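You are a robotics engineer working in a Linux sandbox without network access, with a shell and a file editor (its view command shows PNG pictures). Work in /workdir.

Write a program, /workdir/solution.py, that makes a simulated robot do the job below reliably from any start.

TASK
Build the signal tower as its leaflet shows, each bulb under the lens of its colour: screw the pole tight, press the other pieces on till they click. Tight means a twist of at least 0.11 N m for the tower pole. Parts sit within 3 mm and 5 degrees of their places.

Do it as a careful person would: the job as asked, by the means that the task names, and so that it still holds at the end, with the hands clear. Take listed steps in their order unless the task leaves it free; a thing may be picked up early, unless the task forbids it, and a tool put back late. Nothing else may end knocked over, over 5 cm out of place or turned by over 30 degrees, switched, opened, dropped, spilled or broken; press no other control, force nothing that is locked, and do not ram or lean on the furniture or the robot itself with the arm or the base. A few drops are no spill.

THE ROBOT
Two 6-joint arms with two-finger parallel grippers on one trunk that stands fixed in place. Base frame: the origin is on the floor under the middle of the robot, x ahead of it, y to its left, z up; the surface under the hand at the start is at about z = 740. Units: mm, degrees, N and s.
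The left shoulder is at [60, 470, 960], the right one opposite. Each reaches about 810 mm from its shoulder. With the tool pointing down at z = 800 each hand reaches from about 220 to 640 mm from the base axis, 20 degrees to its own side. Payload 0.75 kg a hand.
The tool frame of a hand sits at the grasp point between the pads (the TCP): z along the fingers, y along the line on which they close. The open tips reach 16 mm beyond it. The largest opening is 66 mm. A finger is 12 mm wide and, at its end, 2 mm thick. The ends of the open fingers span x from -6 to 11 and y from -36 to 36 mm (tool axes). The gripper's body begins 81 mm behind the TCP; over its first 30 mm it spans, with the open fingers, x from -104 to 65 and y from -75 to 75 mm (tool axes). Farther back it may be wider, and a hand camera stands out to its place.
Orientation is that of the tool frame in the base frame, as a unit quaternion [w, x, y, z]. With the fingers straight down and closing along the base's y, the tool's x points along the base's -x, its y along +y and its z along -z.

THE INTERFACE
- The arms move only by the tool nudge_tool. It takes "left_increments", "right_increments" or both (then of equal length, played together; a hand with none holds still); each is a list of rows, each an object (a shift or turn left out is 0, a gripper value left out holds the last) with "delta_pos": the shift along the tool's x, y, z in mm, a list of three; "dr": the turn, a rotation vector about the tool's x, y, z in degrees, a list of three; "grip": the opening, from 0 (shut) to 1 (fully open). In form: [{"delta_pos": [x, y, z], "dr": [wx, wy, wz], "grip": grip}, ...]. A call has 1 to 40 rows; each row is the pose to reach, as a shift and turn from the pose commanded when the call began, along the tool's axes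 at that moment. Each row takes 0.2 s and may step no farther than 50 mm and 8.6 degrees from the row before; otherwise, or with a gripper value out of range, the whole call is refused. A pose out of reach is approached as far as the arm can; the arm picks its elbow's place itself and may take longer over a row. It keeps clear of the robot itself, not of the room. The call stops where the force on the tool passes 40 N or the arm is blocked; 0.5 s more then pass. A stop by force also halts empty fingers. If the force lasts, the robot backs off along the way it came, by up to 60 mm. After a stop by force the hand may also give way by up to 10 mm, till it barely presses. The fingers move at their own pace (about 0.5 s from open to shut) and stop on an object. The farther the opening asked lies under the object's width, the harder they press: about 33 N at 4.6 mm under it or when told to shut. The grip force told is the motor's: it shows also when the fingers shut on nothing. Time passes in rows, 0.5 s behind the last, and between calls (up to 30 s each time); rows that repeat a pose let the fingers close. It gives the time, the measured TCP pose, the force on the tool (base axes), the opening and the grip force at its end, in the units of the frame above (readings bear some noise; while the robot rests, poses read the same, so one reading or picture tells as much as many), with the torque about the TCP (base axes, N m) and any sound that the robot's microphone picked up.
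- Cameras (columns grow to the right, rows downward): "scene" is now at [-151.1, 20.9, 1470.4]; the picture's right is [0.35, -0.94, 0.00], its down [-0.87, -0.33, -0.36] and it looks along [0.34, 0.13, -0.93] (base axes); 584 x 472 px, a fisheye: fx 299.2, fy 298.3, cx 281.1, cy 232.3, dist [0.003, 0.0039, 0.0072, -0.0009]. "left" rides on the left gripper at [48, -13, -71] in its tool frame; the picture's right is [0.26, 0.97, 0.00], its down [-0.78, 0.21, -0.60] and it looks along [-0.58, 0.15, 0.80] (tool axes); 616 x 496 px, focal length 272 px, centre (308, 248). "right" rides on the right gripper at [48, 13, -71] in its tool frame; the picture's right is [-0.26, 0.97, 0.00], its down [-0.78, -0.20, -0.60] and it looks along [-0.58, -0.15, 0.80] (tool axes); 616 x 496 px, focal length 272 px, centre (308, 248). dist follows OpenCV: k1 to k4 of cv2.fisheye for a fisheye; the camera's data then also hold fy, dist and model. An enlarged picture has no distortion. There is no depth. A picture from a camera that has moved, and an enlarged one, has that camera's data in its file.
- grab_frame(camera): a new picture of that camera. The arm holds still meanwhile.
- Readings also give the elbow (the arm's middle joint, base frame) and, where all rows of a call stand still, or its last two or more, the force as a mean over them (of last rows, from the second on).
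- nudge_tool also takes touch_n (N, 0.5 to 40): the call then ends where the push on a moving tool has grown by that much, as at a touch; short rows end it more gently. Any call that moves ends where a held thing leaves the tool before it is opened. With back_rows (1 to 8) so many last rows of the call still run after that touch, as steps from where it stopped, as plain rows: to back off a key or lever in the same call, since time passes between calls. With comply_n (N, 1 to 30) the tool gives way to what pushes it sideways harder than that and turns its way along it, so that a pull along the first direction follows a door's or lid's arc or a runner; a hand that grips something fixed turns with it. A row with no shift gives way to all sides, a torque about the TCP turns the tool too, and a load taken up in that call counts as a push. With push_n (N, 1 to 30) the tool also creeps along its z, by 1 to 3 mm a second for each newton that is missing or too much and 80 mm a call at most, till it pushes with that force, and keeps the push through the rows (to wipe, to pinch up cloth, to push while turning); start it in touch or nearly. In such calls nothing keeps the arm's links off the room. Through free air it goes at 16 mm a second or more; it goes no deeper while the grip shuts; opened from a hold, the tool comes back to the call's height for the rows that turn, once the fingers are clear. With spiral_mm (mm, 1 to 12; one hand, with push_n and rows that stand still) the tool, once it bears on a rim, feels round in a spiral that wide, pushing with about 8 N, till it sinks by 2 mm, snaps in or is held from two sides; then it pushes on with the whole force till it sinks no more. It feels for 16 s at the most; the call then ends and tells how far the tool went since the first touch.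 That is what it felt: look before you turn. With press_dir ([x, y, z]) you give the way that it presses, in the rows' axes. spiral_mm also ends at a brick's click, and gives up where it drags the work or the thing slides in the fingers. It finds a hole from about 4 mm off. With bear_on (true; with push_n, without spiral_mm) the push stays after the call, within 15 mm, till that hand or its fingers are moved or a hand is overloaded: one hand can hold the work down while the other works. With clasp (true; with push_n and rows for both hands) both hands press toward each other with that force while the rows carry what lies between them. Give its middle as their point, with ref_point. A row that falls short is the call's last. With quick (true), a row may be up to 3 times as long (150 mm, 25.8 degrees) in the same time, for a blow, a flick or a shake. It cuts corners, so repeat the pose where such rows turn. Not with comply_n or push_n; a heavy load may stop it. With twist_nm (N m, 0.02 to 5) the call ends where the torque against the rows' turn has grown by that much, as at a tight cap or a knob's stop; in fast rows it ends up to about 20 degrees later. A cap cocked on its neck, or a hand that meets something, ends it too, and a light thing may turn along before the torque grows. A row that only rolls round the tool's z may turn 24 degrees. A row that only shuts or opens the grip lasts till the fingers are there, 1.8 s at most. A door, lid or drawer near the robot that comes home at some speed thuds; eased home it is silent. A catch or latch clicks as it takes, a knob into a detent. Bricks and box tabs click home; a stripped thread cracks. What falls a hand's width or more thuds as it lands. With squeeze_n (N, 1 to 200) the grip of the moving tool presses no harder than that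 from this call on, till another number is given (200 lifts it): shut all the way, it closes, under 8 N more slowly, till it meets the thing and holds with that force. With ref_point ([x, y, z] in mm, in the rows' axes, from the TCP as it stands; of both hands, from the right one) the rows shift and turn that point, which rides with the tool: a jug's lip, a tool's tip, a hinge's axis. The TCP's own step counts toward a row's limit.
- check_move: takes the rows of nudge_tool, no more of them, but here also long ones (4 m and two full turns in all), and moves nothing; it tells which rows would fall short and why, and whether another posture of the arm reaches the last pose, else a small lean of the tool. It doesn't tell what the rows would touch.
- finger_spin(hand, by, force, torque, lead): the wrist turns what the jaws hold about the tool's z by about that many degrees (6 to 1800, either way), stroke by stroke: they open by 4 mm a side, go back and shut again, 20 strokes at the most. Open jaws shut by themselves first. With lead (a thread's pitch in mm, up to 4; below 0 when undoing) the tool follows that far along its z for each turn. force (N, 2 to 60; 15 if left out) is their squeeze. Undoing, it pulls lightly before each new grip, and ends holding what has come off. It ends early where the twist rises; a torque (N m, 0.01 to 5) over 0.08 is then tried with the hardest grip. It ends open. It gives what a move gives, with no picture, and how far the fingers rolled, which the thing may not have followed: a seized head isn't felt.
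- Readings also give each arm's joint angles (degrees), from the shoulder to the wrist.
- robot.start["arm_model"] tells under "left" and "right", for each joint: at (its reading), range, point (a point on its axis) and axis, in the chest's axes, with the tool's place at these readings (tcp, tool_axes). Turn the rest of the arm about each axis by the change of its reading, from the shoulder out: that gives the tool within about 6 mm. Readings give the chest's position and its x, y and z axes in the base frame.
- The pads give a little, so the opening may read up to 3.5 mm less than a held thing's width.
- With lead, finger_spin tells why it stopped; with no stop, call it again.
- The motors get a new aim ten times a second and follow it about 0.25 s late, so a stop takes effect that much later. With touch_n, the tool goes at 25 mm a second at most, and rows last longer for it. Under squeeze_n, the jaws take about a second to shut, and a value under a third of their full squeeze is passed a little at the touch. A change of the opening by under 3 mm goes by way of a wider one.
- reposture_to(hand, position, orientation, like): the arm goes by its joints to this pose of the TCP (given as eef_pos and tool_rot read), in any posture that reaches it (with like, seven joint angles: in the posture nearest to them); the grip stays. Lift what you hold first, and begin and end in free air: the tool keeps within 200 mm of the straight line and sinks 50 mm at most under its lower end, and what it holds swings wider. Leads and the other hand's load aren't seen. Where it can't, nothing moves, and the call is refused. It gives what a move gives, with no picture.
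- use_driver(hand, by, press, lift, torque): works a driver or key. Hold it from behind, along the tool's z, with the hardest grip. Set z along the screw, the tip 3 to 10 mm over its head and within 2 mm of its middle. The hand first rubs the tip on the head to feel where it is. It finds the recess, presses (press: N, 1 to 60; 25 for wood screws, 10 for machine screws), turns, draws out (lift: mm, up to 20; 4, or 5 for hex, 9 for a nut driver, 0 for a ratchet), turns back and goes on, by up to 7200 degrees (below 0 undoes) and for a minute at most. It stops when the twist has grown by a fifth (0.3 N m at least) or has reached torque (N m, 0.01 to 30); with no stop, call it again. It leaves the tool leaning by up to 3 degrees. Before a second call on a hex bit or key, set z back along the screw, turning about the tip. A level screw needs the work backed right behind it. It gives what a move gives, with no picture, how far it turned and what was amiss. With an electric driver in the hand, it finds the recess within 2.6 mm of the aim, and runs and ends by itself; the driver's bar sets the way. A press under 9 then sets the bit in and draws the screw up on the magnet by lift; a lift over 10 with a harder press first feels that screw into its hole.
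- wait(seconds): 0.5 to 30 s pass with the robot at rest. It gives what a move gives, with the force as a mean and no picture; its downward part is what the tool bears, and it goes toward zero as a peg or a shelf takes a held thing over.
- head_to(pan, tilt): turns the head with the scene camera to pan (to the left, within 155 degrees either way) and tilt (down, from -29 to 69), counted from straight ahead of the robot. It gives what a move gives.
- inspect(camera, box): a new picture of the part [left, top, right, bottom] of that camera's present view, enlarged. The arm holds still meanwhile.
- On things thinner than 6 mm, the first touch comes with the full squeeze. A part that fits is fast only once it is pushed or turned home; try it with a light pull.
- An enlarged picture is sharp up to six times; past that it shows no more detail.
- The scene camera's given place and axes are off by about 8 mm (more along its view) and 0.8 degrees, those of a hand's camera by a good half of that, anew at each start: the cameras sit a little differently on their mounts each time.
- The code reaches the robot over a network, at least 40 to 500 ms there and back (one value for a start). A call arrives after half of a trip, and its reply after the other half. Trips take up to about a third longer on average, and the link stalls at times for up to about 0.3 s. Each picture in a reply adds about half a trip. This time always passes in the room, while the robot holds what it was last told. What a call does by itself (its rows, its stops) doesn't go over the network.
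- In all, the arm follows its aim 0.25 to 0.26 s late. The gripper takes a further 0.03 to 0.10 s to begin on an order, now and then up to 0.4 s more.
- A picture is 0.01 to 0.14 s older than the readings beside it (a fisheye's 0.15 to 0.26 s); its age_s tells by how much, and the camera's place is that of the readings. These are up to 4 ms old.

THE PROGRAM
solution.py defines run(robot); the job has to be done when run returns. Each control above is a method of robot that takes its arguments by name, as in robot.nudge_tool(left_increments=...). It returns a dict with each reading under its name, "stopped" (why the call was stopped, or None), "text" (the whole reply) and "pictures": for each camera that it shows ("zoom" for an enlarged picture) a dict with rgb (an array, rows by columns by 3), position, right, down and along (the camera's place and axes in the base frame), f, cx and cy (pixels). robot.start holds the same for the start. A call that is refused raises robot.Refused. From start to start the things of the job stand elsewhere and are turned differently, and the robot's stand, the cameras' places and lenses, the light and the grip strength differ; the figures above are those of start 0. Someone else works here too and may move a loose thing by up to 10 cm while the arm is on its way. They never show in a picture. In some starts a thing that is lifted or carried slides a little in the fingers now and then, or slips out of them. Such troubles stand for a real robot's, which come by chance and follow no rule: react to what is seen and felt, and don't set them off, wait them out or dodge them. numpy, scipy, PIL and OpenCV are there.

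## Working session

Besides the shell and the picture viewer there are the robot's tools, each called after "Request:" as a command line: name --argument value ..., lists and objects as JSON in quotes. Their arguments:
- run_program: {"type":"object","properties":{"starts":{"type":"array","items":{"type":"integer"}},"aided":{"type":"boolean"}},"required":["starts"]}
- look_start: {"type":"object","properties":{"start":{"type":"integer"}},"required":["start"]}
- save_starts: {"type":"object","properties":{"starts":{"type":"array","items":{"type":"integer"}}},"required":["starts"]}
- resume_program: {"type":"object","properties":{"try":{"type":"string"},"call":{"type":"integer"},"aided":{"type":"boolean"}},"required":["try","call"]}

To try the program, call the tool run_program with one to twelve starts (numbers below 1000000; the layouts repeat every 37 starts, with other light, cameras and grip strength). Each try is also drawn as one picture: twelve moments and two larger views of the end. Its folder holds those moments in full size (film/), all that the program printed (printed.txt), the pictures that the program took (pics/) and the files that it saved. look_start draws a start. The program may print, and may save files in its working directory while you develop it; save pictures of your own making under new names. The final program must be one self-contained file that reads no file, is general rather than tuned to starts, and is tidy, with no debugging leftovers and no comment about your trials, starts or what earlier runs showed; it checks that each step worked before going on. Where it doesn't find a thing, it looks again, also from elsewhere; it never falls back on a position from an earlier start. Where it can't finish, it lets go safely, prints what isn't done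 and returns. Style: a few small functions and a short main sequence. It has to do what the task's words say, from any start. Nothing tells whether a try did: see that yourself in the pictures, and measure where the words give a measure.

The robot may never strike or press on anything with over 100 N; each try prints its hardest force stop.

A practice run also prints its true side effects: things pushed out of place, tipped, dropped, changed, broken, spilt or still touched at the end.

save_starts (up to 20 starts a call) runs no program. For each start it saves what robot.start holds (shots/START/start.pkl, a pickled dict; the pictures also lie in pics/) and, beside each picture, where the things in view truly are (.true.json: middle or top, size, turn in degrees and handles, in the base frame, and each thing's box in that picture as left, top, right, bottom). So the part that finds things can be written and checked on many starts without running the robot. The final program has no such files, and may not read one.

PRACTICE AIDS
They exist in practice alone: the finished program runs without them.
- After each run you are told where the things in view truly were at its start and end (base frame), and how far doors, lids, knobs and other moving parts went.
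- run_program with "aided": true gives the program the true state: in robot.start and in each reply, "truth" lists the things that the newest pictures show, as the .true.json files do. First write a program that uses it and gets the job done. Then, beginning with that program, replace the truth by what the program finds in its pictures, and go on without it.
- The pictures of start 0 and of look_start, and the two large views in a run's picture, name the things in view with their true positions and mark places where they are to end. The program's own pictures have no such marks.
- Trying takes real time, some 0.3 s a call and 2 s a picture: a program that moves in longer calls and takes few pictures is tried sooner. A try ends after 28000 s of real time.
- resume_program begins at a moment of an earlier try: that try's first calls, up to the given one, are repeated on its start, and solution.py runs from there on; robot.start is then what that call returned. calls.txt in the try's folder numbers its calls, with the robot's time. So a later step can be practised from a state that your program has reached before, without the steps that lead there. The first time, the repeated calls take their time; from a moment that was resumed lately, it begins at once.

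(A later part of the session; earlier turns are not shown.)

```bash
cd /workdir; cat dev/src/f_hand.py dev/src/g_plan.py dev/src/h_bench.py
```

```text
# ---------------------------------------------------------------- one arm with its gripper and camera

OPEN_WIDTH = 66.0
PAD = np.array([2.0, 0.0, 4.0])  # the middle of the pads, in tool axes
TIP_NEAR, TIP_FAR = np.array([9.75, 0.35, 16.6]), np.array([-0.2, 0, 15.6])  # a finger's corners, y from its pad
BACK_NEAR, BACK_FAR = np.array([15.4, 16, -15]), np.array([-17, 4.65, -30])
FINGER = [np.array([TIP_NEAR, TIP_FAR, (9.75, 2, 16), (0, 2, 16), (20, 29, -41), (20, 5.8, -41), (-28, 7.7, -60),
                    (-28, 30, -60), (20, 7.7, -60)]),
          np.array([(x, y, z) for y in (6, 36) for x, z in ((20, -41), (29, -44), (32, -52), (30, -62), (0, -62))])]


def both_fingers(points, width):
    return [(points + [0, width / 2, 0]) * [1, side, 1] for side in (1, -1)]


def finger_cover(pose, width):
    hulls = [ConvexHull(pose[0] + corners @ pose[1].T).equations
             for piece in FINGER for corners in both_fingers(piece, width)]

    def cover(points, eye):
        hidden = np.zeros(len(points), bool)
        for planes in hulls:
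            rate = (points - eye) @ planes[:, :3].T
            crossing = (0.6 - planes[:, :3] @ eye - planes[:, 3]) / np.where(np.abs(rate) < 1e-9, 1e-9, rate)
            hidden |= np.where(rate < 0, crossing, 0).max(1) < np.where(rate >= 0, crossing, 1).min(1).clip(max=1)
        return hidden
    return cover


def camera_by_fingers(picture, told, width):
    """The hand camera's true place and axes in the tool frame, from the fingers' edges in its picture."""
    view = View(picture, told)
    lines = [(a + np.linspace(0.12, 0.9, count)[:, None] * (b - a), unit(b - a))
             for a, b, count in ((TIP_NEAR, BACK_NEAR, 24), (TIP_NEAR, TIP_FAR, 8), (TIP_FAR, BACK_FAR, 30))]
    points = np.vstack(both_fingers(np.vstack([line for line, _ in lines]), width))
    tangents = np.vstack(both_fingers(np.vstack([np.tile(way, (len(line), 1)) for line, way in lines]), 0))
    shifts = np.mgrid[-12:12.1:1.5, -12:12.1:1.5, -12:12.1:1.5].reshape(3, -1).T
    grey, normals = cv2.GaussianBlur(view.rgb.mean(2), (0, 0), 3), view.normals(points, tangents)
    one, other = (sample(grey, view.pixels(points - shifts[:, None]) + gap * normals) for gap in (4, -4))
    view.eye = view.eye + shifts[np.minimum(np.abs(one - other), 60).mean(1).argmax()]
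    turned = np.zeros(3)
    for reach in (6, 4, 3, 2, 1.5, 1, 1):
        move, spin, _ = view.pose_step(points, tangents, view.eye, reach, np.repeat([1e-3, 1], 3), np.r_[0, 0, 0, -turned])
        view.eye, view.axes, turned = view.eye - move, turn(-spin) @ view.axes, turned + spin
    return view.eye, view.axes


class Hand:
    """read: the pose that the motors give; aim: the one last commanded; error: the turn from read to true axes."""

    def __init__(self, robot, side):
        self.robot, self.side, self.lens = robot, side, robot.start['pictures'][side]
        self.shoulder = np.add(robot.start['chest position'], robot.start['arm_model'][side]['point'][1])
        self.heard = []
        self.take(robot.start)
        self.aim, self.error = self.read, np.eye(3)
        eye, axes = camera_of(self.lens)
        self.told_mount = (eye - self.read[0]) @ self.read[1], self.read[1].T @ axes
        self.mount = camera_by_fingers(self.lens, self.told_mount, self.width)
        self.load = self.grasped = None  # the part in the fingers; its base and axis in the tool frame
        self.sighting = None  # the tower's base and the error, as this hand last saw them there

    def take(self, reply):
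        w, x, y, z = reply[self.side + '_tool_rot']
        self.read = np.array(reply[self.side + '_eef_pos']), Rotation.from_quat([x, y, z, w]).as_matrix()
        self.torque, self.width = np.array(reply[self.side + '_torque']), reply[self.side + '_width']
        self.heard += [sound for line in reply['text'].splitlines() if line.startswith('heard')
                       for sound in line.replace(',', ' ').split()[1:]]

    @property
    def pose(self):
        return self.read[0], self.error @ self.read[1]

    @property
    def camera(self):
        position, axes = self.pose
        return position + axes @ self.mount[0], axes @ self.mount[1]

    @property
    def held(self):
        """Base and axis of the part in the fingers."""
        position, axes = self.pose
        return position + axes @ self.grasped[0], axes @ self.grasped[1]

    def note_held(self, base, axis):
        position, axes = self.pose
        self.grasped = (base - position) @ axes, axis @ axes

    def heading(self, point):
        return np.degrees(np.arctan2(*(point - self.shoulder)[1::-1]))

    def radial(self, point):
        return distance(point[..., :2], self.shoulder[:2])

    def send(self, poses, grip=None, may_stop=False, **options):
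        """Commands the poses as rows, and gives why it stopped early, if it may."""
        for first in range(0, len(poses), 40):
            (origin, frame), batch = self.aim, poses[first:first + 40]
            rows = [{'delta_pos': ((position - origin) @ frame).tolist(), 'dr': turn_vector(frame.T @ axes).tolist(),
                     **({} if grip is None else {'grip': grip})} for position, axes in batch]
            reply = self.robot.nudge_tool(**{self.side + '_increments': rows}, **options)
            self.take(reply)
            self.aim = self.read if reply['stopped'] or 'out of reach' in reply['text'] else batch[-1]
            if reply['stopped'] and not may_stop:
                raise Trouble(f'the {self.side} arm was stopped: {reply["stopped"]}')
            if reply['stopped']:
                return reply['stopped']

    def play(self, poses, **options):
        """Goes through the poses, with more between them where they lie too far apart."""
        return self.send([pose for a, b in zip([self.aim] + poses, poses) for pose in straight(a, b, 45, 8.2)], **options)

    def roll(self, angle, step, **options):
        count = int(np.ceil(abs(angle) / step))
        return self.send([rolled(self.aim, angle * (k + 1) / count) for k in range(count)], **options)

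    def rise(self, height, **options):
        path = straight(self.aim, raised(self.aim, height), 20)
        return self.play([reachable(self.shoulder, pose) for pose in path], **options)

    def grip(self, opening, **options):
        self.send([self.aim] * 3, grip=opening, **options)

    def settle(self, pose, tolerance=0.8, run_in=True):
        """Brings the soft arm to a true pose. The run-in, a small swing from above, makes its joints lag alike each time."""
        goal = joints_for(self.shoulder, pose[0], self.error.T @ pose[1])
        for _ in range(3):
            gain = np.interp(distance(pose[0], self.read[0]), (1, 5), (0.6, 1))
            command = joints_for(self.shoulder, *self.aim) + gain * (goal - joints_for(self.shoulder, *self.read))
            shares = (1, 1, 0.6, 0.3, 0.1, 0, 0) if run_in else (0, 0)
            path = [linkage(self.shoulder, command - share * BACKLASH)[2] for share in shares]
            self.play(straight(self.aim, path[0], 25 if run_in else 6, 5) + path[1:])
            if self.read[0][2] - self.aim[0][2] > 30:
                raise Trouble(f'the {self.side} hand meets something on its way down')
            if np.linalg.norm((pose[0] - self.read[0]) * [1, 1, 0.3]) < tolerance:
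                return

    def press(self, pose, force, **options):
        """Goes slowly to the command that lies this force beyond the pose."""
        shift, spin = yielding(self.shoulder, self.read, force)
        target = pose[0] + shift, turn(spin) @ pose[1]
        return self.play(straight(self.aim, target, 4, 1) + [target], **options)

    def let_go(self, opening=1.0):
        """Takes the pressure off and opens."""
        self.load = None
        self.play(straight(self.aim, raised(self.read, 4), 12, 2), may_stop=True)
        self.grip(opening, may_stop=True)

    def look(self, *bodies):
        """An enlarged view of upright cylinders, each given as (base, radius, height)."""
        angles = np.arange(8) * np.pi / 4
        circle = np.column_stack([np.cos(angles), np.sin(angles), 0 * angles])
        points = np.vstack([base + radius * circle + z * UP for base, radius, height in bodies for z in (0, height)])
        local = (points - self.camera[0]) @ self.camera[1]
        pixels = [self.lens['cx'], self.lens['cy']] + self.lens['f'] * local[:, :2] / np.maximum(local[:, 2:], 10)
        size = np.array(self.lens['rgb'].shape[1::-1])
        low, high = pixels.min(0).clip(0, size - 60), pixels.max(0).clip(60, size)
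        box = np.r_[np.minimum(low, high - 60), high].round().astype(int).tolist()
        picture = self.robot.inspect(camera=self.side, box=box)['pictures']['zoom']
        eye, axes = camera_of(picture)  # the arm creeps, and the picture tells where it has got to
        axes = axes @ self.told_mount[1].T
        self.read = eye - axes @ self.told_mount[0], axes
        return View(picture, self.camera, [finger_cover(self.pose, self.width)])

    def level_by(self, fit):
        """Corrects the error by something that truly stands upright, and gives where its base is then."""
        correction = align(fit.axis, UP)
        self.error = correction @ self.error
        return self.read[0] + correction @ (fit.base - self.read[0])


# ---------------------------------------------------------------- keeping clear of things

FINGER_POINTS = [(x, side * (OPEN_WIDTH / 2 + y), z) for side in (1, -1)
                 for z, thick, far, near in ((15, 2, 0, 10), (3, 8, -5, 12), (-10, 13, -10, 14), (-24, 20, -15, 17),
                                             (-42, 32, -21, 26), (-60, 36, -28, 32))
                 for y in (0, thick) for x in (far, (far + near) / 2, near)]
BODY_POINTS = [(x, side * y, z) for side in (1, -1) for z in (-81, -115)
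               for x, y in ((-104, 0), (-104, 28), (-70, 28), (-38, 50), (-38, 75), (0, 75), (38, 75), (38, 50), (0, 0))]
CAMERA_POINTS = [(65, y, z) for y in (-32, 0, 32) for z in (-62, -110)]
TOOL_POINTS = np.array(FINGER_POINTS + BODY_POINTS + CAMERA_POINTS, float)
EASY = 9  # the cost up to which a grasp has room and reach enough
APPROACH_Z = TABLE_Z + 100  # from this height down, a hand steers by its camera


def clearance(hand, poses, posts):
    """The least room between the arm with its load, in any of these poses, and the posts or the table."""
    balls = []
    for position, axes in poses:
        places = linkage(hand.shoulder, joints_for(hand.shoulder, position, axes))[0]
        tool = np.column_stack([position + TOOL_POINTS @ axes.T, np.zeros(len(TOOL_POINTS))])
        arm = [np.r_[places[3] + t * (places[2] - places[3]), 38] for t in (0, 0.15, 0.3, 0.5, 0.75)]
        arm += [np.r_[position - back * axes[:, 2], 42] for back in (130, 165)]
        if hand.load:
            base, axis = position + axes @ hand.grasped[0], axes @ hand.grasped[1]
            rim = hand.load.shape.radius * np.array(across(axis, np.array([1.0, 0.3, 0.1])))
            arm += [np.r_[base + offset, 0] for offset in (0, *rim, *-rim)]
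        balls += [tool, arm]
    over_table = min((np.array(group)[len(FINGER_POINTS):, 2] - TABLE_Z).min() for group in balls[::2])
    balls = np.vstack(balls)
    beside, above = distance(balls[:, None, :2], posts[:, :2]) - posts[:, 2], balls[:, 2:3] - posts[:, 3]
    gaps = np.where((beside > 0) & (above > 0), np.hypot(beside, above), np.maximum(beside, above))
    return min(over_table, (gaps - balls[:, 3:]).min())


def strain(hand, pose):
    """By how many millimetres and degrees the pose is beyond what the arm can take."""
    position, axes = reachable(hand.shoulder, pose)
    return distance(position, pose[0]) + np.linalg.norm(turn_vector(axes.T @ pose[1]))


def travel(hand, pose, posts, **options):
    """Up, across and down to a true pose, no higher than it takes to pass everything with room to spare."""
    start, end, routes = hand.aim, (pose[0], hand.error.T @ pose[1]), []
    for height in np.arange(max(hand.read[0][2], end[0][2]), TABLE_Z + 400, 20):
        rise, fall = ([reachable(hand.shoulder, step) for step in straight(a, raised(a, max(0, height + 12 - a[0][2])))]
                      for a in (start, end))
        crossing = swing(hand.shoulder, rise[-1], fall[-1])
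        room = min(clearance(hand, rise[-1:] + crossing, posts) - 40, clearance(hand, rise + fall, posts) - 8, 0)
        routes.append((room, rise + crossing + fall[-2::-1] + [reachable(hand.shoulder, end)]))
        if room == 0:
            break
    hand.play(max(routes, key=lambda route: route[0])[1], **options)


def grasp_pose(part, base, axes):
    """The tool's pose that grips an upright part, with the finger tips just clear of what it stands on."""
    pad = PAD * [part.shape is not POLE, 1, 1]
    tip_depth = max((axes @ (pad - tip))[2] for tip in (TIP_NEAR, TIP_FAR))
    return base + max(part.hold, tip_depth + 2) * UP - axes @ pad, axes


def approach(pose):
    return raised(pose, max(50, APPROACH_Z - pose[0][2]))


def grasp_cost(hand, part, base, axes, posts):
    """What speaks against gripping or setting down like this: too little room, or too long a reach."""
    low = grasp_pose(part, base, axes)
    path = [low] + straight(low, approach(low), 30)
    overreach = strain(hand, low) + 0.3 * strain(hand, path[-1])
    if overreach > 12:
        return np.inf
    room = clearance(hand, path + [reachable(hand.shoulder, raised(low, height)) for height in (160, 240)], posts)
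    return overreach + 0.2 * max(0, 25 - room) + 1.0 * max(0, 12 - room) + 5 * max(0, 4 - room)


def best_grasp(hand, part, base, lean, posts, limit=np.inf):
    """The cost and the axes of the best way to grip with this lean, turned as little as can be."""
    best = limit, None
    for offset in sorted(range(-150, 151, 15), key=abs):
        if 0.02 * abs(offset) < best[0]:
            axes = tool_axes(hand.heading(base) + offset, lean)
            best = min(best, (0.02 * abs(offset) + grasp_cost(hand, part, base, axes, posts), axes), key=lambda b: b[0])
    return best if best[1] is not None else (np.inf, None)


Plan = namedtuple('Plan', 'cost hand lean axes')


def plan_grasp(hands, part, base, posts, lean_cost):
    """Chooses the hand, the lean and the heading for a pick. lean_cost(hand, lean) stands for what follows it."""
    best = Plan(np.inf, None, None, None)
    options = [(lean_cost(hand, lean), hand, lean) for hand in hands if hand.radial(base) < 790
               for lean in range(0, 50, 4)]
    for later, hand, lean in sorted(options, key=lambda option: option[0]):
        if later < best.cost:
            cost, axes = best_grasp(hand, part, base, lean, posts, best.cost - later)
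            best = min(best, Plan(later + cost, hand, lean, axes), key=lambda plan: plan.cost)
    return best


def over_tower(hand, part, base, lean, gap):
    """The pose that holds the part this far above its seat."""
    return grasp_pose(part, base + (part.seat + gap) * UP, tool_axes(hand.heading(base), lean))


def safe_gap(part):
    """How far above its seat a part is well over all of the tower."""
    return tower_shape(PARTS.index(part)).height - part.seat + 22


def mounting_cost(hand, part, base, lean):
    """What speaks against this lean at the tower. Some lean lets the camera see past the part; the pole takes none."""
    overreach = strain(hand, over_tower(hand, part, base, lean, 0)) \
        + 0.4 * strain(hand, over_tower(hand, part, base, lean, safe_gap(part)))
    if overreach > 12 or (part.shape is POLE and lean):
        return np.inf
    return overreach + (0 if part.shape is POLE else 0.15 * abs(lean - (8 if part.shape is COLLAR else 16)))


# ---------------------------------------------------------------- what is where

def tower_posts(base, count):
    return [(*base[:2], FOOT.radius, TABLE_Z + 14), (*base[:2], 26, TABLE_Z + tower_shape(count).height)]


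class Bench:
    """The hands, the places of the tower and the loose parts, and how many parts the tower has."""

    def __init__(self, robot):
        self.robot, self.hands = robot, [Hand(robot, side) for side in ('left', 'right')]
        self.places, self.site, self.built, self.leaflets = {}, None, 1, []
        self.offset, self.room = np.zeros(3), None  # from the head camera's places to the arms'; map of free table
        self.watcher = None  # the hand that saw the tower last

    @property
    def tower(self):
        return PARTS[0]._replace(shape=tower_shape(self.built))

    @property
    def loose(self):
        return PARTS[self.built:]

    def posts(self, *without):
        """All that stands on the table as upright cylinders (x, y, radius, top)."""
        posts = [(*self.places[part.name][:2], part.shape.radius, TABLE_Z + part.shape.height)
                 for part in self.loose if part.name in self.places and part.name not in without]
        if 'foot' in self.places and 'foot' not in without:
            posts += tower_posts(self.places['foot'], self.built)
        return np.array(posts + [np.add(post, [*self.offset[:2], 0, 0]) for post in self.leaflets] + [(0, 0, 0, 0)])

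    def shift_by(self, shift):
        self.offset = self.offset + shift
        self.places.update({name: place + shift for name, place in self.places.items() if name != 'foot'})

    def room_at(self, points):
        """How far these points are from the table's edges and the leaflet."""
        return sample(self.room, ((points - self.offset - GRID[0, 0]) / CELL)[None, :, 1::-1])[0]

    def park(self, *hands):
        for hand in hands or self.hands:
            spot = np.array([300, 1.06 * hand.shoulder[1], TABLE_Z + 330])
            if distance(hand.aim[0], spot) > 15:
                travel(hand, (spot, tool_axes(0, 10)), self.posts(), grip=1)

    def only(self, hand):
        self.park(*[other for other in self.hands if other is not hand])

    def survey(self):
        """Finds the tower and the loose parts with the head camera, and with the hands' what that one misses."""
        self.park()
        wide = self.robot.head_to(pan=0, tilt=55)['pictures'].get('scene') or self.robot.start['pictures']['scene']
        boxes = [np.tile([wide['cx'], wide['cy']], 2) + wide['f'] * np.array([x - 0.25, -0.34, x + 0.25, 0.16])
                 for x in (-0.4, 0, 0.4)]
        view = View(mosaic([self.robot.inspect(camera='scene', box=box.round().astype(int).tolist())['pictures']['zoom']
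                            for box in boxes]))
        maps, wanted = paint_maps(view), [self.tower] + self.loose
        if self.room is None:
            table = table_mask(view, maps)
            self.room = cv2.distanceTransform(table.astype(np.uint8), cv2.DIST_L2, 5) * np.float32(CELL)
            self.leaflets = leaflet_posts(table)
        found = {name: place + self.offset for name, place in find_parts(view, maps, wanted).items()}
        self.places.update(found)
        missing = [part for part in wanted if part.name not in found]
        for spot in self.hiding_places(view.eye, missing):
            if missing:
                missing = self.look_from_hand(spot, missing)
        self.park()
        for part in missing:
            self.places.pop(part.name, None)

    def hiding_places(self, eye, missing):
        """Where to look for parts that the head camera does not show: their last places, then all over the table."""
        last = [self.places[part.name] for part in missing if part.name in self.places]
        return last + [np.array([x, y, TABLE_Z]) for x in (400, 600) for y in (-200, 0, 200)]

    def look_from_hand(self, spot, missing):
        """Looks at the table round the spot with a hand's camera, and gives the parts that are still missing."""
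        hand = min(self.hands, key=lambda one: one.radial(spot))
        self.only(hand)
        position = spot - 150 * unit((spot - hand.shoulder) * [1, 1, 0]) + 300 * UP
        travel(hand, (position, tool_axes(hand.heading(spot), 24)), self.posts(), grip=1)
        view = hand.look((spot, 150, 50))
        seen = find_parts(view, paint_maps(view), [self.tower] + self.loose)
        names = [part.name for part in missing]
        drifts = [self.places[name] - place for name, place in seen.items() if name in self.places and name not in names]
        drifts = [drift for drift in drifts if np.linalg.norm(drift) < 50] or [np.zeros(3)]
        self.places.update({name: seen[name] + np.median(drifts, axis=0) for name in names if name in seen})
        return [part for part in missing if part.name not in seen]

    def place_of(self, part):
        if part.name not in self.places:
            raise Trouble(f'the {part.name} is nowhere to be seen')
        return self.places[part.name]
```

```bash
cd /workdir; cat dev/src/i_skills.py dev/src/j_site.py dev/src/k_mount.py dev/src/z_main.py
```

```text
# ---------------------------------------------------------------- picking up and setting down

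GOOD_FIT = 0.33


def spot_upright(hand, part, base, spread):
    """Finds an upright part near base with the hand's camera, levels the hand by it and gives its place."""
    view = hand.look((base - 0.5 * spread * UP, part.shape.radius + spread + 6, part.shape.height + spread))
    fit = locate(view, part.shape, base, UP, spread, 3.0 if spread > 15 else 1.5)
    if fit.score < GOOD_FIT or angle_between(fit.axis, UP) > 10:
        raise Trouble(f'the {part.name} is not where it was')
    return hand.level_by(fit)


def close_on(bench, hand, part, axes):
    """Steers the hand round the part and shuts it."""
    base = bench.place_of(part)
    bench.only(hand)
    travel(hand, approach(grasp_pose(part, base, axes)), bench.posts(), grip=1)
    clear = part.shape.height - part.hold + 24
    for spread, gap, tolerance in ((35, clear + 6, 2.5), (10, clear - 10, 2.5), (6, 10, 3), (6, 0, 2)):
        base = spot_upright(hand, part, base, spread)
        hand.settle(raised(grasp_pose(part, base, axes), gap), tolerance, run_in=gap > clear)
    hand.note_held(base, UP)
    hand.grip(0, squeeze_n=200)
    if abs(hand.width + 1 - part.width) > 4:
        raise Trouble(f'the fingers missed the {part.name}')


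def held_body(hand):
    return hand.held[0] - 8 * UP, hand.load.shape.radius + 12, hand.load.shape.height + 16


def check_load(hand, view):
    """Sees anew how the part sits in the fingers."""
    fit = locate(view, hand.load.shape, *hand.held, 8)
    if fit.score < GOOD_FIT or hand.width < hand.load.width - 6:
        raise Trouble(f'the {hand.load.name} is not in the fingers as it should be')
    hand.note_held(fit.base, fit.axis)


def pick(bench, hand, part, axes):
    close_on(bench, hand, part, axes)
    hand.load = part
    hand.rise(45)
    check_load(hand, hand.look(held_body(hand)))


def carrying(hand, base, axes):
    """The pose, near to these axes, that holds the load upright with its base there."""
    axes = align(axes @ hand.grasped[1], UP) @ axes
    return base - axes @ hand.grasped[0], axes


def set_down(bench, hand, spot, axes):
    """Lowers the load till the table stops it, and lets go."""
    part = hand.load
    travel(hand, carrying(hand, spot + 45 * UP, axes), bench.posts(part.name))
    check_load(hand, hand.look(held_body(hand)))
    hand.settle(carrying(hand, spot + 22 * UP, axes), 2)
    for _ in range(10):
        before = hand.read[0][2]
        hand.press(raised(hand.aim, -6), 0)
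        if before - hand.read[0][2] < 2:
            break
    hand.let_go()
    bench.places[part.name] = spot
    hand.rise(80)


def way_distance(points, start, end):
    along = np.clip((points - start) @ (end - start) / max(distance(start, end) ** 2, 1), 0, 1)
    return distance(points, start + np.multiply.outer(along, end - start))


def free_spots(bench, part):
    """Places on the table with room for the part and the fingers, off the tower's site and the foot's way there."""
    spots = GRID[::4, ::4].reshape(-1, 3) + bench.offset
    posts = bench.posts(part.name)
    room = (distance(spots[:, None, :2], posts[:, :2]) - posts[:, 2]).min(1) - part.shape.radius
    way = way_distance(spots, bench.places.get('foot', bench.site), bench.site)
    return spots[(room > 30) & (bench.room_at(spots) > 50) & (way > 105) & (distance(spots, bench.site) > 140)
                 & (np.abs(spots[:, 1]) < 360) & (spots[:, 0] < 600)]


def mounting_plan(bench, part, place):
    """The best grasp for mounting the part from this place, when its turn has come."""
    earlier = PARTS[:PARTS.index(part)]
    posts = np.vstack([bench.posts(part.name, *(one.name for one in earlier)), tower_posts(bench.site, len(earlier))])
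    return plan_grasp(bench.hands, part, place, posts, lambda hand, lean: mounting_cost(hand, part, bench.site, lean))


def relay_plan(bench, part):
    """A grasp, a free spot and the axes there, to bring a part to where it is out of the way and easy to mount."""
    place, posts, spots = bench.place_of(part), bench.posts(part.name), free_spots(bench, part)
    builders = [hand for hand in bench.hands if min(mounting_cost(hand, part, bench.site, lean) for lean in (0, 16, 32)) < 4]
    stretch = np.min([np.abs(hand.radial(spots) - 460) for hand in builders or bench.hands], axis=0)
    ranks, best = distance(spots, place) + 4 * np.maximum(stretch - 90, 0), (np.inf, None)
    for _ in range(14):
        if best[0] < 6 or not np.isfinite(ranks).any():
            break
        spot = spots[ranks.argmin()]
        ranks[distance(spots, spot) < 40] = np.inf
        later = mounting_plan(bench, part, spot).cost
        if later < best[0]:
            plan = plan_grasp(bench.hands, part, place, posts,
                              lambda hand, lean: 0.04 * abs(lean - 8) + best_grasp(hand, part, spot, lean, posts, 6)[0])
            if later + plan.cost < best[0]:
                best = later + plan.cost, (plan, spot, best_grasp(plan.hand, part, spot, plan.lean, posts)[1])
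    return best


def move_aside(bench, part):
    cost, found = relay_plan(bench, part)
    if cost > 60:
        raise Trouble(f'there is no way to move the {part.name} aside')
    plan, spot, axes = found
    pick(bench, plan.hand, part, plan.axes)
    set_down(bench, plan.hand, spot, axes)


def put_back(bench, hand):
    """Stands the load on the nearest free place that the hand reaches."""
    part, posts = hand.load, bench.posts(hand.load.name)
    spots = free_spots(bench, part)
    lean = angle_between(hand.grasped[1], -UP)
    for spot in spots[np.argsort(distance(spots, bench.places.get(part.name, hand.read[0])))][:120:3]:
        cost, axes = best_grasp(hand, part, spot, lean, posts, EASY)
        if axes is not None:
            return set_down(bench, hand, spot, axes)
    raise Trouble(f'there is no room to put the {part.name} back')


# ---------------------------------------------------------------- bringing the foot to where the arms can build on it

UPRIGHT_REACH = 574  # from a shoulder, for a hand that points straight down


def in_the_way(bench, site):
    """The loose parts that the foot would run into on its way to the site."""
    foot = bench.place_of(PARTS[0])
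    return [part for part in bench.loose if part.name in bench.places and distance(site, foot) > 1
            and way_distance(bench.places[part.name], foot, site) < FOOT.radius + part.shape.radius + 14]


def choose_site(bench):
    """A place that one hand reaches pointing straight down and the other leaning, with few parts in the way."""
    foot, spots = bench.place_of(PARTS[0]), GRID[::2, ::2].reshape(-1, 3) + bench.offset
    spots = np.vstack([foot, spots[bench.room_at(spots) > FOOT.radius + 10]])
    near, far = np.sort([hand.radial(spots) for hand in bench.hands], axis=0)
    places = np.array([bench.places[part.name] for part in bench.loose if part.name in bench.places] + [np.zeros(3)])

    def cost(k):
        crowding = np.clip((125 - distance(places, spots[k])) / 12, 0, 3).sum()
        dragging = (k > 0) * (8 + 0.02 * distance(spots[k], foot))
        return dragging + 5 * len(in_the_way(bench, spots[k])) + crowding + 0.0025 * max(0, far[k] - 560) ** 2

    return spots[min(np.flatnonzero((near < UPRIGHT_REACH - 8) & (far < 760)), key=cost, default=0)]


def drag_plan(bench):
    foot, posts = bench.place_of(PARTS[0]), bench.posts('foot')
    stations = [foot + share * (bench.site - foot) for share in (0.35, 0.7, 1)]
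    return plan_grasp(bench.hands, PARTS[0], foot, posts, lambda hand, lean: 0.05 * lean + max(
        grasp_cost(hand, PARTS[0], spot, tool_axes(hand.heading(spot), lean), posts) for spot in stations))


def drag_foot(bench, plan):
    """The foot is too heavy to lift, so a hand slides it along by its hexagon."""
    hand = plan.hand
    close_on(bench, hand, PARTS[0], plan.axes)
    hand.rise(15)
    for _ in range(4):
        base = hand.held[0]
        missing = (bench.site - base) * [1, 1, 0]
        if np.linalg.norm(missing) < 6:
            break
        spin = turn((hand.heading(bench.site) - hand.heading(base)) * UP)
        hand.play(straight(hand.aim, (hand.aim[0] + missing, spin @ hand.aim[1]), 8, 2))
    bench.places['foot'] = on_table(hand.held[0])
    hand.let_go()
    hand.rise(60)
    sight_tower(bench, hand, plan.lean, 35)


def foot_is_placed(bench):
    foot = bench.place_of(PARTS[0])
    return distance(foot, bench.site) < 20 and min(hand.radial(foot) for hand in bench.hands) < UPRIGHT_REACH + 6


def place_foot(bench):
    bench.site = choose_site(bench)
    if not foot_is_placed(bench):
        for part in in_the_way(bench, bench.site):
            move_aside(bench, part)
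        plan = drag_plan(bench)
        if plan.cost > 60:
            raise Trouble('no hand can slide the foot nearer')
        drag_foot(bench, plan)
    if not foot_is_placed(bench):
        raise Trouble('the foot is out of reach')
    bench.site = bench.place_of(PARTS[0])


def clear_site(bench):
    """Moves the parts aside that would be hard to get at once the tower stands tall."""
    for part in bench.loose:
        if part.name in bench.places and distance(bench.places[part.name], bench.site) < 190:
            cost = mounting_plan(bench, part, bench.places[part.name]).cost
            if cost > EASY and relay_plan(bench, part)[0] < cost:
                move_aside(bench, part)


# ---------------------------------------------------------------- putting a part on the tower

def sight_tower(bench, hand, lean, spread):
    """Finds the tower with the empty hand's camera, from above and a little in front."""
    tower, base = bench.tower, bench.place_of(PARTS[0])
    if hand.sighting:
        hand.error = hand.sighting[1]
    position = base + (tower.shape.height + 45) * UP - 35 * unit((base - hand.shoulder) * [1, 1, 0])
    bench.only(hand)
    travel(hand, (position, tool_axes(hand.heading(base), lean)), bench.posts(), grip=1)
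    base = spot_upright(hand, tower, base, spread)
    hand.sighting, bench.watcher, bench.places['foot'] = (base, hand.error), hand, on_table(base)


def sight_with_tower(bench, hand, base, part, pose, spread):
    """Fits a part near this pose and the tower under it in one picture. Gives the tower's base and the part's fit."""
    tower = tower_shape(PARTS.index(part))
    low = tower.height - 70 if tower.height > 140 else 0
    view = hand.look((pose[0] - 8 * UP, part.shape.radius + 12, part.shape.height + 16),
                     (base + (low - spread / 2) * UP, (28 if low else FOOT.radius) + spread, tower.height - low))
    fit = locate(view, part.shape, *pose, 8)
    view.covers.append(part.shape.cover(fit.base, fit.axis))
    under = locate(view, tower, base, UP, spread, 1.0)
    if min(fit.score, under.score) < GOOD_FIT:
        raise Trouble(f'the {part.name} and the tower are not seen as they should be')
    hand.note_held(fit.base, fit.axis)
    return hand.level_by(under)


def line_up(bench, hand, base, axes):
    """Steers the load till it is seen on the tower's axis, just over where the two meet. Gives the tower's base."""
    part = hand.load
    for spread, gap in [(14, 12), (5, 3)] + [(3, 3)] * 4:
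        base = sight_with_tower(bench, hand, base, part, hand.held, spread)
        entry = base + (part.seat + part.entry + gap) * UP
        if np.linalg.norm((entry - hand.held[0]) * [1, 1, 0.3]) < 0.9 and angle_between(hand.held[1], UP) < 1.3:
            break
        hand.settle(carrying(hand, entry, axes), 0.8 if gap < 5 else 2)
    return base


def press_home(hand, base):
    """Presses the load down, harder by steps, and tells whether it went home. Pole and collar only slip on."""
    part, loose = hand.load, hand.load.shape in (POLE, COLLAR)
    seated = raised(hand.aim, base[2] + part.seat + POLE_THREAD * (part.shape is POLE) - hand.held[0][2])
    hand.heard.clear()
    for force in (0, 3, 7, 12, 18, 24)[:5 if part.shape is BULB else 6]:
        hand.press(seated, force)
        entered = hand.held[0][2] < base[2] + part.seat + part.entry - 2.5
        if 'snap' in hand.heard or (loose and entered and force):
            return True
        if force >= 12 and not entered:
            break
    hand.press(seated, 0)
    return 'snap' in hand.heard


def put_on(bench, hand, lean):
    """Carries the load over the tower and presses it home."""
    part, (base, hand.error) = hand.load, hand.sighting
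    axes = tool_axes(hand.heading(base), lean)
    travel(hand, carrying(hand, base + (part.seat + safe_gap(part)) * UP, axes), bench.posts(part.name))
    for _ in range(3):
        base = line_up(bench, hand, base, axes)
        rest = hand.aim
        if press_home(hand, base):
            hand.sighting = base, hand.error
            return hand.let_go()
        hand.play(straight(hand.aim, raised(rest, 25), 8, 2))
    raise Trouble(f'the {part.name} does not go on')


def seat_miss(bench, hand, part, height=0.0):
    """How far the part is seen off its place on the tower, by the hand that is open round it."""
    base = hand.sighting[0]
    base = sight_with_tower(bench, hand, base, part, (base + (part.seat + height) * UP, UP), 8)
    hand.sighting = base, hand.error
    return hand.held[0] - base - part.seat * UP


# ---------------------------------------------------------------- the pole and the collar round it

POLE_THREAD = 7.0  # how far the pole goes down on its thread
STROKE, SCREW_GRIP = 135, 26
TIGHT = 0.25  # N m at the wrist: the 0.11 asked for, the joint's friction and some to spare


def roll_of(hand):
    return joints_for(hand.shoulder, *hand.aim)[5]


def wrist_twist(hand):
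    """The torque that the soft roll joint gives, from how far it trails its command."""
    return STIFFNESS[5] * np.radians(roll_of(hand) - joints_for(hand.shoulder, *hand.read)[5])


def screw_tight(bench, hand):
    """Turns the pole down stroke by stroke, till it stands on the hexagon and the fingers meet a firm twist."""
    pole = PARTS[2]
    miss = seat_miss(bench, hand, pole, POLE_THREAD)
    base = hand.sighting[0]
    hand.settle(grasp_pose(pole, base + (pole.seat + miss[2]) * UP, tool_axes(hand.heading(base), 0)))
    rest = rolled(hand.aim, -roll_of(hand))
    for stroke in range(12):
        level = raised(rest, -min(stroke, miss[2], POLE_THREAD))
        hand.roll(-STROKE - roll_of(hand), 23)
        hand.grip(0, squeeze_n=SCREW_GRIP)
        hand.press(rolled(level, -STROKE), 10)
        firm = hand.roll(2 * STROKE, 15, twist_nm=0.14, may_stop=True)
        if firm:
            hand.press(rolled(level, roll_of(hand)), 10)
            hand.roll(22, 4)
            firm = wrist_twist(hand) > TIGHT
        hand.press(rolled(level, roll_of(hand)), 0)
        hand.grip(0.65)
        if firm:
            hand.grip(1)
            hand.roll(-roll_of(hand), 23)
            if seat_miss(bench, hand, pole)[2] < 1.5:
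                return
    raise Trouble('the pole does not come tight')


def centre_collar(bench, hand):
    """The collar has play round the pole. Shutting the fingers on it, square to the tower, shoves it to the middle."""
    collar = PARTS[1]
    for _ in range(4):
        sight_tower(bench, hand, 0, 20)
        base = hand.sighting[0]
        view = hand.look((base, FOOT.radius + 6, 90))
        view.covers.append(POLE.cover(base + PARTS[2].seat * UP))
        miss = (locate(view, COLLAR, base + collar.seat * UP, UP, 5, 0.5).base - base) * [1, 1, 0]
        if np.linalg.norm(miss) < 1.9:
            return
        offset = (np.degrees(np.arctan2(miss[1], miss[0])) - hand.heading(base)) % 180 - 90
        pose = grasp_pose(collar, base + collar.seat * UP, tool_axes(hand.heading(base) + offset, 0))
        travel(hand, raised(pose, 75), bench.posts())
        for shift in (miss + 22 * UP, miss + 13 * UP, miss + 5 * UP, 2 * UP):
            base = spot_upright(hand, bench.tower, base, 8)
            hand.settle(grasp_pose(collar, base + collar.seat * UP + shift, pose[1]), 1.1, run_in=shift[2] > 20)
        hand.grip(0, squeeze_n=12)
        hand.grip(1)
        hand.rise(60)


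def mount(bench, part):
    plan = mounting_plan(bench, part, bench.place_of(part))
    if plan.cost > EASY and relay_plan(bench, part)[0] < plan.cost - 4:
        move_aside(bench, part)
        plan = mounting_plan(bench, part, bench.place_of(part))
    if plan.cost > 60:
        raise Trouble(f'no hand can bring the {part.name} to the tower')
    hand = plan.hand
    if bench.watcher is not hand:
        sight_tower(bench, hand, plan.lean, 30)
    pick(bench, hand, part, plan.axes)
    put_on(bench, hand, plan.lean)
    if part.shape is POLE:
        screw_tight(bench, hand)
    miss = seat_miss(bench, hand, part)
    bench.built += 1
    hand.rise(70)
    if part.shape is POLE:
        centre_collar(bench, hand)


# ---------------------------------------------------------------- the job

def take_stock(bench):
    """Finds everything, and learns from a hand's look at the foot how far the head camera is off."""
    bench.survey()
    foot = bench.place_of(PARTS[0])
    sight_tower(bench, min(bench.hands, key=lambda hand: hand.radial(foot)), 24, 45)
    bench.shift_by(bench.places['foot'] - foot)


def recover(bench):
    """Empties the hands safely, lifts them clear and looks at everything anew."""
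    for hand in bench.hands:
        if hand.load and hand.width > hand.load.width - 6:
            hand.rise(60, may_stop=True)
            put_back(bench, hand)
        elif hand.width < OPEN_WIDTH - 3:
            hand.let_go()
        hand.load = None
    bench.watcher = None
    bench.survey()


def attempt(bench, step, *arguments):
    for left in reversed(range(4)):
        try:
            return step(bench, *arguments)
        except (Trouble, bench.robot.Refused) as trouble:
            print(f'Trouble: {trouble}')
            recover(bench)
            if not left:
                raise


def run(robot):
    bench = Bench(robot)
    try:
        for step in (take_stock, place_foot, clear_site):
            attempt(bench, step)
        for part in PARTS[1:]:
            attempt(bench, mount, part)
        print('The signal tower is built.')
    except (Trouble, robot.Refused):
        print('Not mounted:', ', '.join(part.name for part in bench.loose))
    bench.park()
```

```bash
cd /workdir; cat dev/tail.py; cat dev/x3.py; cat dev/build.sh
```

```text
# ======== dev harness
import time as _time, traceback as _tb, pickle as _pk
cv2.setNumThreads(1)
np.set_printoptions(suppress=True, precision=1, linewidth=250)
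_F = open('log.txt', 'w', buffering=1); _S = dict(n=0, t=0, truth={}, k=0, hand=None, bench=None)
_TN = {'foot': 'tower foot', 'collar': 'foot collar', 'pole': 'tower pole', 'housing': 'terminal housing', 'buzzer': 'tower buzzer', 'cover': 'top cover'}
def _log(*a): print('#%d t%.0f c%.0f' % (_S['n'], _S['t'], _time.process_time()), *a, file=_F)
_print = print
def print(*a, **k):
    if 'file' not in k: _log('PRINT', *a)
    _print(*a, **k)
def _tr(name):
    t = _S['truth'].get(_TN.get(name, name))
    return '' if not t else '%s(%d %d %d t%d)' % (name, *t['centre'][:2], t['foot_top_z'][0], t['tilt'])
class _Proxy:
    def __init__(s, r): s._r, s.start, s.Refused = r, r.start, r.Refused
    def __getattr__(s, name):
        def call(**kw):
            try: r = getattr(s._r, name)(**kw)
            except s.Refused as e: _log('REFUSED', name, e); raise
            _S['n'] += 1; _S['t'] = r.get('t', _S['t'])
            if r.get('pictures'): _S['truth'] = {t['name']: t for t in r.get('truth') or []}
            extra = [l[:200] for l in r['text'].split('\n') if l and not l.startswith(('t:', 'left_', 'right_', 'chest', 'head pan', 'left joints', 'right joints', 'stops so far'))]
            if name == 'nudge_tool' and (extra or r['stopped']): _log('   !!', r['stopped'], extra)
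            if name == 'nudge_tool': _S['reply'] = r
            if name == 'inspect' and kw['camera'] != 'scene':
                h = _S['hand']; e0, a0 = camera_of(h.lens); p0 = np.array(s.start[h.side + '_eef_pos']); R0 = Rotation.from_quat(np.roll(s.start[h.side + '_tool_rot'], -1)).as_matrix()
                e, a = camera_of(r['pictures']['zoom']); d = e - h.read[0] - h.read[1] @ R0.T @ (e0 - p0); w = turn_vector(a @ (h.read[1] @ R0.T @ a0).T)
                if np.linalg.norm(d) > 0.5 or np.linalg.norm(w) > 0.3: _log('   DRIFT', d, w)
            return r
        return call
_locate = locate
def locate(view, shape, base, axis, spread, tilt=3.0):
    fit = _locate(view, shape, base, axis, spread, tilt)
    if _S.get('quiet'): return fit
    name = [p.name.split()[-1] for p in PARTS if p.shape is shape][:1] or ['tower']
    _S['k'] += 1; who = _S.get('part')
    _log('   fit', name[0], 'sc %.2f' % fit.score, 'moved', fit.base + pivot_height(shape) * fit.axis - base - pivot_height(shape) * axis, 'tilt %.1f' % angle_between(fit.axis, axis), 'base', fit.base, _tr('foot' if name[0] in ('tower', 'foot') else who if who and who.endswith(name[0]) else name[0]))
    im = getattr(view, '_im', None)
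    if im is None: im = view._im = (255 * (view.rgb[..., ::-1] / 255.) ** 0.65).astype(np.uint8)
    P = shape.outline(fit.base, fit.axis, view.eye, 1.5)[0]; P = P[view.uncovered(P)]
    for u, v in view.pixels(P):
        if abs(u) < 3000 and abs(v) < 3000: cv2.circle(im, (int(u * 16), int(v * 16)), 12, (0, 255, 255) if name[0] in ('tower', 'foot') else (255, 0, 255), -1, cv2.LINE_AA, 4)
    cv2.putText(im, '#%d %.2f' % (_S['n'], fit.score), (4, 40 if name[0] in ('tower', 'foot') else 20), 0, 0.6, (0, 0, 255), 2)
    cv2.imwrite('fit%04d.jpg' % _S['n'], im, [cv2.IMWRITE_JPEG_QUALITY, 85])
    _VIEWS.append(dict(n=_S['n'], eye=view.eye, axes=view.axes, name=name[0], base=base, axis=axis, spread=spread, tilt=tilt, fit=tuple(fit), built=_S['bench'].built, pose=_S['hand'].pose, width=_S['hand'].width, part=who))
    return fit
_VIEWS = []
_find_parts = find_parts
def find_parts(view, maps, parts):
    _S['quiet'] = True
    try: found = _find_parts(view, maps, parts)
    finally: _S['quiet'] = False
    im = (255 * (view.rgb[..., ::-1] / 255.) ** 0.7).astype(np.uint8)
    for p in parts:
        if p.name in found:
            for u, v in view.pixels(p.shape.outline(found[p.name], UP, view.eye, 2)[0]): cv2.circle(im, (int(u), int(v)), 1, (255, 0, 255), -1)
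    cv2.imwrite('find%04d.jpg' % _S['n'], im)
    _log('found', {k: v[:2].round() for k, v in found.items()}, 'missing', [p.name for p in parts if p.name not in found])
    return found
def _short(a):
    if isinstance(a, Part): return a.name
    if isinstance(a, Hand): return a.side
    if isinstance(a, Plan): return '%s lean %s cost %.1f' % (a.hand and a.hand.side, a.lean, a.cost)
    if isinstance(a, np.ndarray): return str(a) if a.ndim == 1 else 'R'
    if isinstance(a, (int, float, bool, str)) or a is None: return str(a)
    return ''
def _wrap(name, after=False):
    f = globals()[name]
    def g(*a, **k):
        for x in a:
            if isinstance(x, Part) and name in ('close_on', 'mount'): _S['part'] = x.name
        if not after: _log(name.upper(), *map(_short, a))
        r = f(*a, **k)
        if after: _log(name.upper(), *map(_short, a), '->', _short(r), _tr(_S.get('part', '')), _tr('foot'))
        return r
    globals()[name] = g
for _n in 'mount move_aside drag_foot pick set_down sight_tower put_on screw_tight centre_collar recover put_back'.split(): _wrap(_n)
for _n in 'seat_miss press_home choose_site'.split(): _wrap(_n, True)
def _wrapm(name, text):
    f = getattr(Hand, name)
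    def g(s, *a, **k):
        _S['hand'] = s; n = _S['n']; r = f(s, *a, **k)
        if text: _log('  ', name, s.side[0], text(s, a, _S['n'] - n))
        return r
    setattr(Hand, name, g)
_force = lambda s: 'F %s T %s' % (np.array(_S['reply'][s.side + '_wrist_force']), s.torque.round(2).tolist())
_wrapm('look', None)
_wrapm('settle', lambda s, a, n: 'n%d miss %s lag %s' % (n, a[0][0] - s.read[0], s.aim[0] - s.read[0]))
_wrapm('press', lambda s, a, n: '%sN read %s held %s %s' % (a[1], s.read[0], s.held[0], _force(s)))
_wrapm('grip', lambda s, a, n: '%s w %.1f gf %s read %s' % (a[0], s.width, _S['reply'][s.side + '_grip_force'], s.read[0]))
_wrapm('roll', lambda s, a, n: '%.0f -> %.0f lag %.1f read %s %s' % (a[0], roll_of(s), roll_of(s) - joints_for(s.shoulder, *s.read)[5], s.read[0], _force(s)))
_wrapm('level_by', lambda s, a, n: 'E %s' % turn_vector(s.error))
_MOVES = []
_send = Hand.send
def _sendlog(s, poses, *a, **k):
    import sys as _sys
    before = s.aim, s.read; t0 = _S['t']
    try: return _send(s, poses, *a, **k)
    finally:
        f = _sys._getframe(1); chain = []
        while f and len(chain) < 7: chain.append(f.f_code.co_name); f = f.f_back
        _MOVES.append(dict(n=_S['n'], t0=t0, t=_S['t'], side=s.side, before=before, poses=poses, aim=s.aim, read=s.read, load=s.load and s.load.name, chain=chain, F=_S.get('reply', {}).get(s.side + '_wrist_force')))
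Hand.send = _sendlog
_binit = Bench.__init__
def _bi(s, robot): _S['bench'] = s; _binit(s, robot)
Bench.__init__ = _bi
_run = run
def run(robot):
    try: _run(_Proxy(robot))
    except Exception: _log(_tb.format_exc()); _print('CRASH', _tb.format_exc().splitlines()[-1])
    finally: _pk.dump(_VIEWS, open('views.pkl', 'wb')); _pk.dump(_MOVES, open('moves.pkl', 'wb')); _log('END')

# ---- snap experiments
_LAY = {0: [387.1, 157.7, 953.2, 309.2, -172.0, 1084.4], 1: [365.5, 204.3, 1039.7, 319.6, -153.2, 1065.6], 2: [353.1, 223.9, 978.1, 276.2, -87.7, 1061.4], 3: [337.8, 104.9, 989.3, 352.5, -225.5, 1063.0], 4: [339.9, 98.5, 991.1, 351.9, -226.0, 1043.1], 5: [359.0, 320.8, 1068.9, 353.4, -23.2, 981.2], 6: [333.9, 118.6, 1042.9, 318.5, -154.5, 1062.4], 7: [381.8, 330.9, 1010.8, 290.4, -6.8, 1070.1], 8: [327.8, 133.4, 1054.6, 317.3, -157.1, 1035.9], 9: [322.7, 146.1, 1058.5, 336.0, -111.2, 995.5], 10: [354.5, 222.5, 1053.1, 342.3, -90.6, 1025.3], 11: [283.5, 61.8, 1054.2, 358.1, -215.2, 1050.1], 12: [377.5, 179.5, 993.9, 280.3, -75.0, 1068.8], 13: [380.4, 265.6, 975.4, 345.5, -76.7, 991.1], 14: [341.7, 93.4, 997.1, 350.4, -228.5, 1061.1], 15: [360.4, 211.8, 993.9, 335.9, -111.0, 977.0], 16: [393.3, 220.8, 1031.8, 340.8, -95.7, 1010.4], 17: [387.5, 156.0, 975.5, 331.6, -123.9, 1020.1], 18: [337.5, 107.6, 1049.2, 348.1, -232.2, 1055.0], 19: [370.1, 195.1, 1003.3, 338.3, -103.0, 976.6], 20: [340.0, 98.4, 987.8, 450.5, -374.9, 990.8], 21: [333.2, 120.1, 1008.0, 274.5, -92.5, 1076.3], 22: [343.6, 697.5, 1039.4, 408.1, -232.9, 1012.4], 23: [379.5, 175.2, 974.7, 347.7, -68.4, 1023.5], 24: [285.3, 51.8, 1053.2, 306.2, -177.7, 1082.7], 25: [330.0, 128.4, 991.9, 316.0, -160.7, 1063.8], 26: [272.0, 100.9, 1071.5, 378.2, -178.2, 999.0], 27: [369.4, 195.8, 1005.3, 324.6, -142.0, 1041.0], 28: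 [370.1, 346.2, 1037.7, 289.1, -23.9, 1058.1], 29: [401.1, 349.1, 1005.1, 346.9, -71.2, 1007.5], 30: [313.0, 165.5, 1080.5, 336.9, -108.0, 986.4], 31: [319.2, 153.6, 1038.7, 284.2, -55.6, 952.6], 32: [312.5, 167.8, 1062.0, 266.6, -114.7, 1073.5], 33: [397.5, 304.9, 976.8, 350.8, -47.1, 1013.0], 34: [311.5, 167.6, 1070.1, 342.7, -89.6, 996.5], 35: [393.5, 241.7, 1011.8, 279.6, -74.8, 1065.1], 36: [397.5, 307.7, 1046.8, 288.3, -30.9, 1028.2]}
def _stack(hand, base, tag):
    v = hand.look((base, 60, 260))
    cv2.imwrite('x%04d.jpg' % _S['n'], (255 * (v.rgb[..., ::-1] / 255.) ** 0.65).astype(np.uint8))
    _log('X', tag, *[_tr(n) for n in dict.fromkeys(['foot', 'housing', _S['part']])])
def _push(hand, pose, F, tag):
    places, axes, (tip, _) = linkage(hand.shoulder, joints_for(hand.shoulder, *hand.read))
    levers = np.cross(axes, tip - places); bends = levers @ F / 1000 / STIFFNESS
    target = pose[0] + bends @ levers, turn(np.degrees(bends @ axes)) @ pose[1]
    hand.heard.clear()
    hand.play(straight(hand.aim, target, 4, 1) + [target] * 2, may_stop=True)
    _log('X', tag, F, 'read', hand.read[0], 'lag', hand.aim[0] - hand.read[0], _force(hand), hand.heard)
    return list(hand.heard)
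def _again(hand, base, seated):
    for f in (-2, 0, 2, 4, 7, 10, 14):
        h = _push(hand, seated, -f * UP, 'again')
        if 'snap' in h: break
    _stack(hand, base, 'after again')
def _pull(hand, base, seated, forces):
    z = hand.read[0][2]
    for f in forces:
        h = _push(hand, seated, f * UP, 'pull')
        if h or hand.read[0][2] > z + 4: break
    _stack(hand, base, 'after pull')

def _side(hand, base, seated):
    way = np.cross(UP, unit((base - hand.shoulder) * [1, 1, 0])); p0 = hand.read[0]
    for f in (1, 2, 3, 4, 5, 6, 7, 8, 10, 12):
        h = _push(hand, seated, f * way - 2 * UP, 'side')
        _stack(hand, base, 'side')
        if h or distance(p0, hand.read[0]) > 8: break
    _push(hand, seated, -0.7 * way - 2 * UP, 'back')
    _push(hand, seated, -2 * UP, 'back')
    _stack(hand, base, 'back')
def _rearm(hand, base, seated, lifts):
    z = hand.read[0][2]
    for lift in lifts:
        f = 0
        while lift and hand.read[0][2] < z + lift - 1 and f < 26:
            f += 2 + 0.4 * max(0, z + lift - hand.read[0][2] - 3) * (f > 0)
            _push(hand, seated, f * UP, 'lift')
        _stack(hand, base, 'lifted %d' % lift)
        for f in (0, 4, 9, 16, 24)[:5 if not lift else 4]:
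            h = _push(hand, seated, -f * UP, 'again')
            if 'snap' in h: break
        _stack(hand, base, 'after again')
        if 'snap' in h: return
_press_home = press_home
def press_home(hand, base):
    part, mode = hand.load, _S['mode']
    seated = raised(hand.aim, base[2] + part.seat - hand.held[0][2])
    if part.shape in (POLE, COLLAR): return _press_home(hand, base)
    if mode == 3:
        hand.grip(0, squeeze_n=8)
        return _press_home(hand, base)
    if mode == 0:
        hand.heard.clear()
        for gap in (6, 5, 4, 3, 2, 1, 0, -2):
            hand.press(raised(seated, gap), 0)
            if hand.held[0][2] < base[2] + part.seat + min(4.5, part.entry - 2): break
        _stack(hand, base, 'before drop')
        hand.grip((part.width + 10) / 66); hand.send([hand.aim] * 3)
        _stack(hand, base, 'dropped')
        for squeeze in (2, 4, 6, 9, 14, 22, 33):
            if 'snap' in hand.heard: return True
            hand.grip(0, squeeze_n=squeeze)
            z = hand.read[0][2]; rest = hand.aim
            for f in (3, 6, 9, 13, 18):
                hand.press(rest, f)
                if 'snap' in hand.heard or hand.read[0][2] < z - 2.5: break
            _stack(hand, base, 'squeeze %d' % squeeze)
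            hand.press(raised(rest, hand.read[0][2] - z), 0)
        return 'snap' in hand.heard
    ok = _press_home(hand, base)
    if ok and part.name in (('green lens', 'amber lens') if mode == 1 else ('green bulb',)):
        if 'pop' not in hand.heard: _side(hand, base, seated)
        if mode == 1: _rearm(hand, base, seated, (0, 4, 7, 10, 13, 17))
        else:
            h = PARTS[3]; axes = hand.pose[1]
            hand.let_go()
            for gap in (25, 12, 0):
                hand.settle(raised(grasp_pose(h, base + h.seat * UP, axes), gap), 1.5, run_in=False)
            seated = hand.aim
            hand.grip(0, squeeze_n=200); hand.load = part
            _rearm(hand, base, seated, (0, 4, 7, 10, 13, 17))
    return ok
_run2 = run
def run(robot):
    k = min(_LAY, key=lambda n: distance(_LAY[n], list(robot.start['left_eef_pos']) + list(robot.start['right_eef_pos'])))
    _S['mode'] = {0: 0, 2: 0, 7: 0, 4: 1, 5: 1, 1: 2, 3: 2}.get(k, 3)
    _log('layout', k, 'mode', _S['mode'])
    _run2(robot)
#!/bin/bash
cd /workdir; cat dev/src/*.py > solution.py
[ "$1" = final ] || cat dev/tail.py >> solution.py
python -m py_compile solution.py && wc -l solution.py; python -m pyflakes solution.py 2>/dev/null | head
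```

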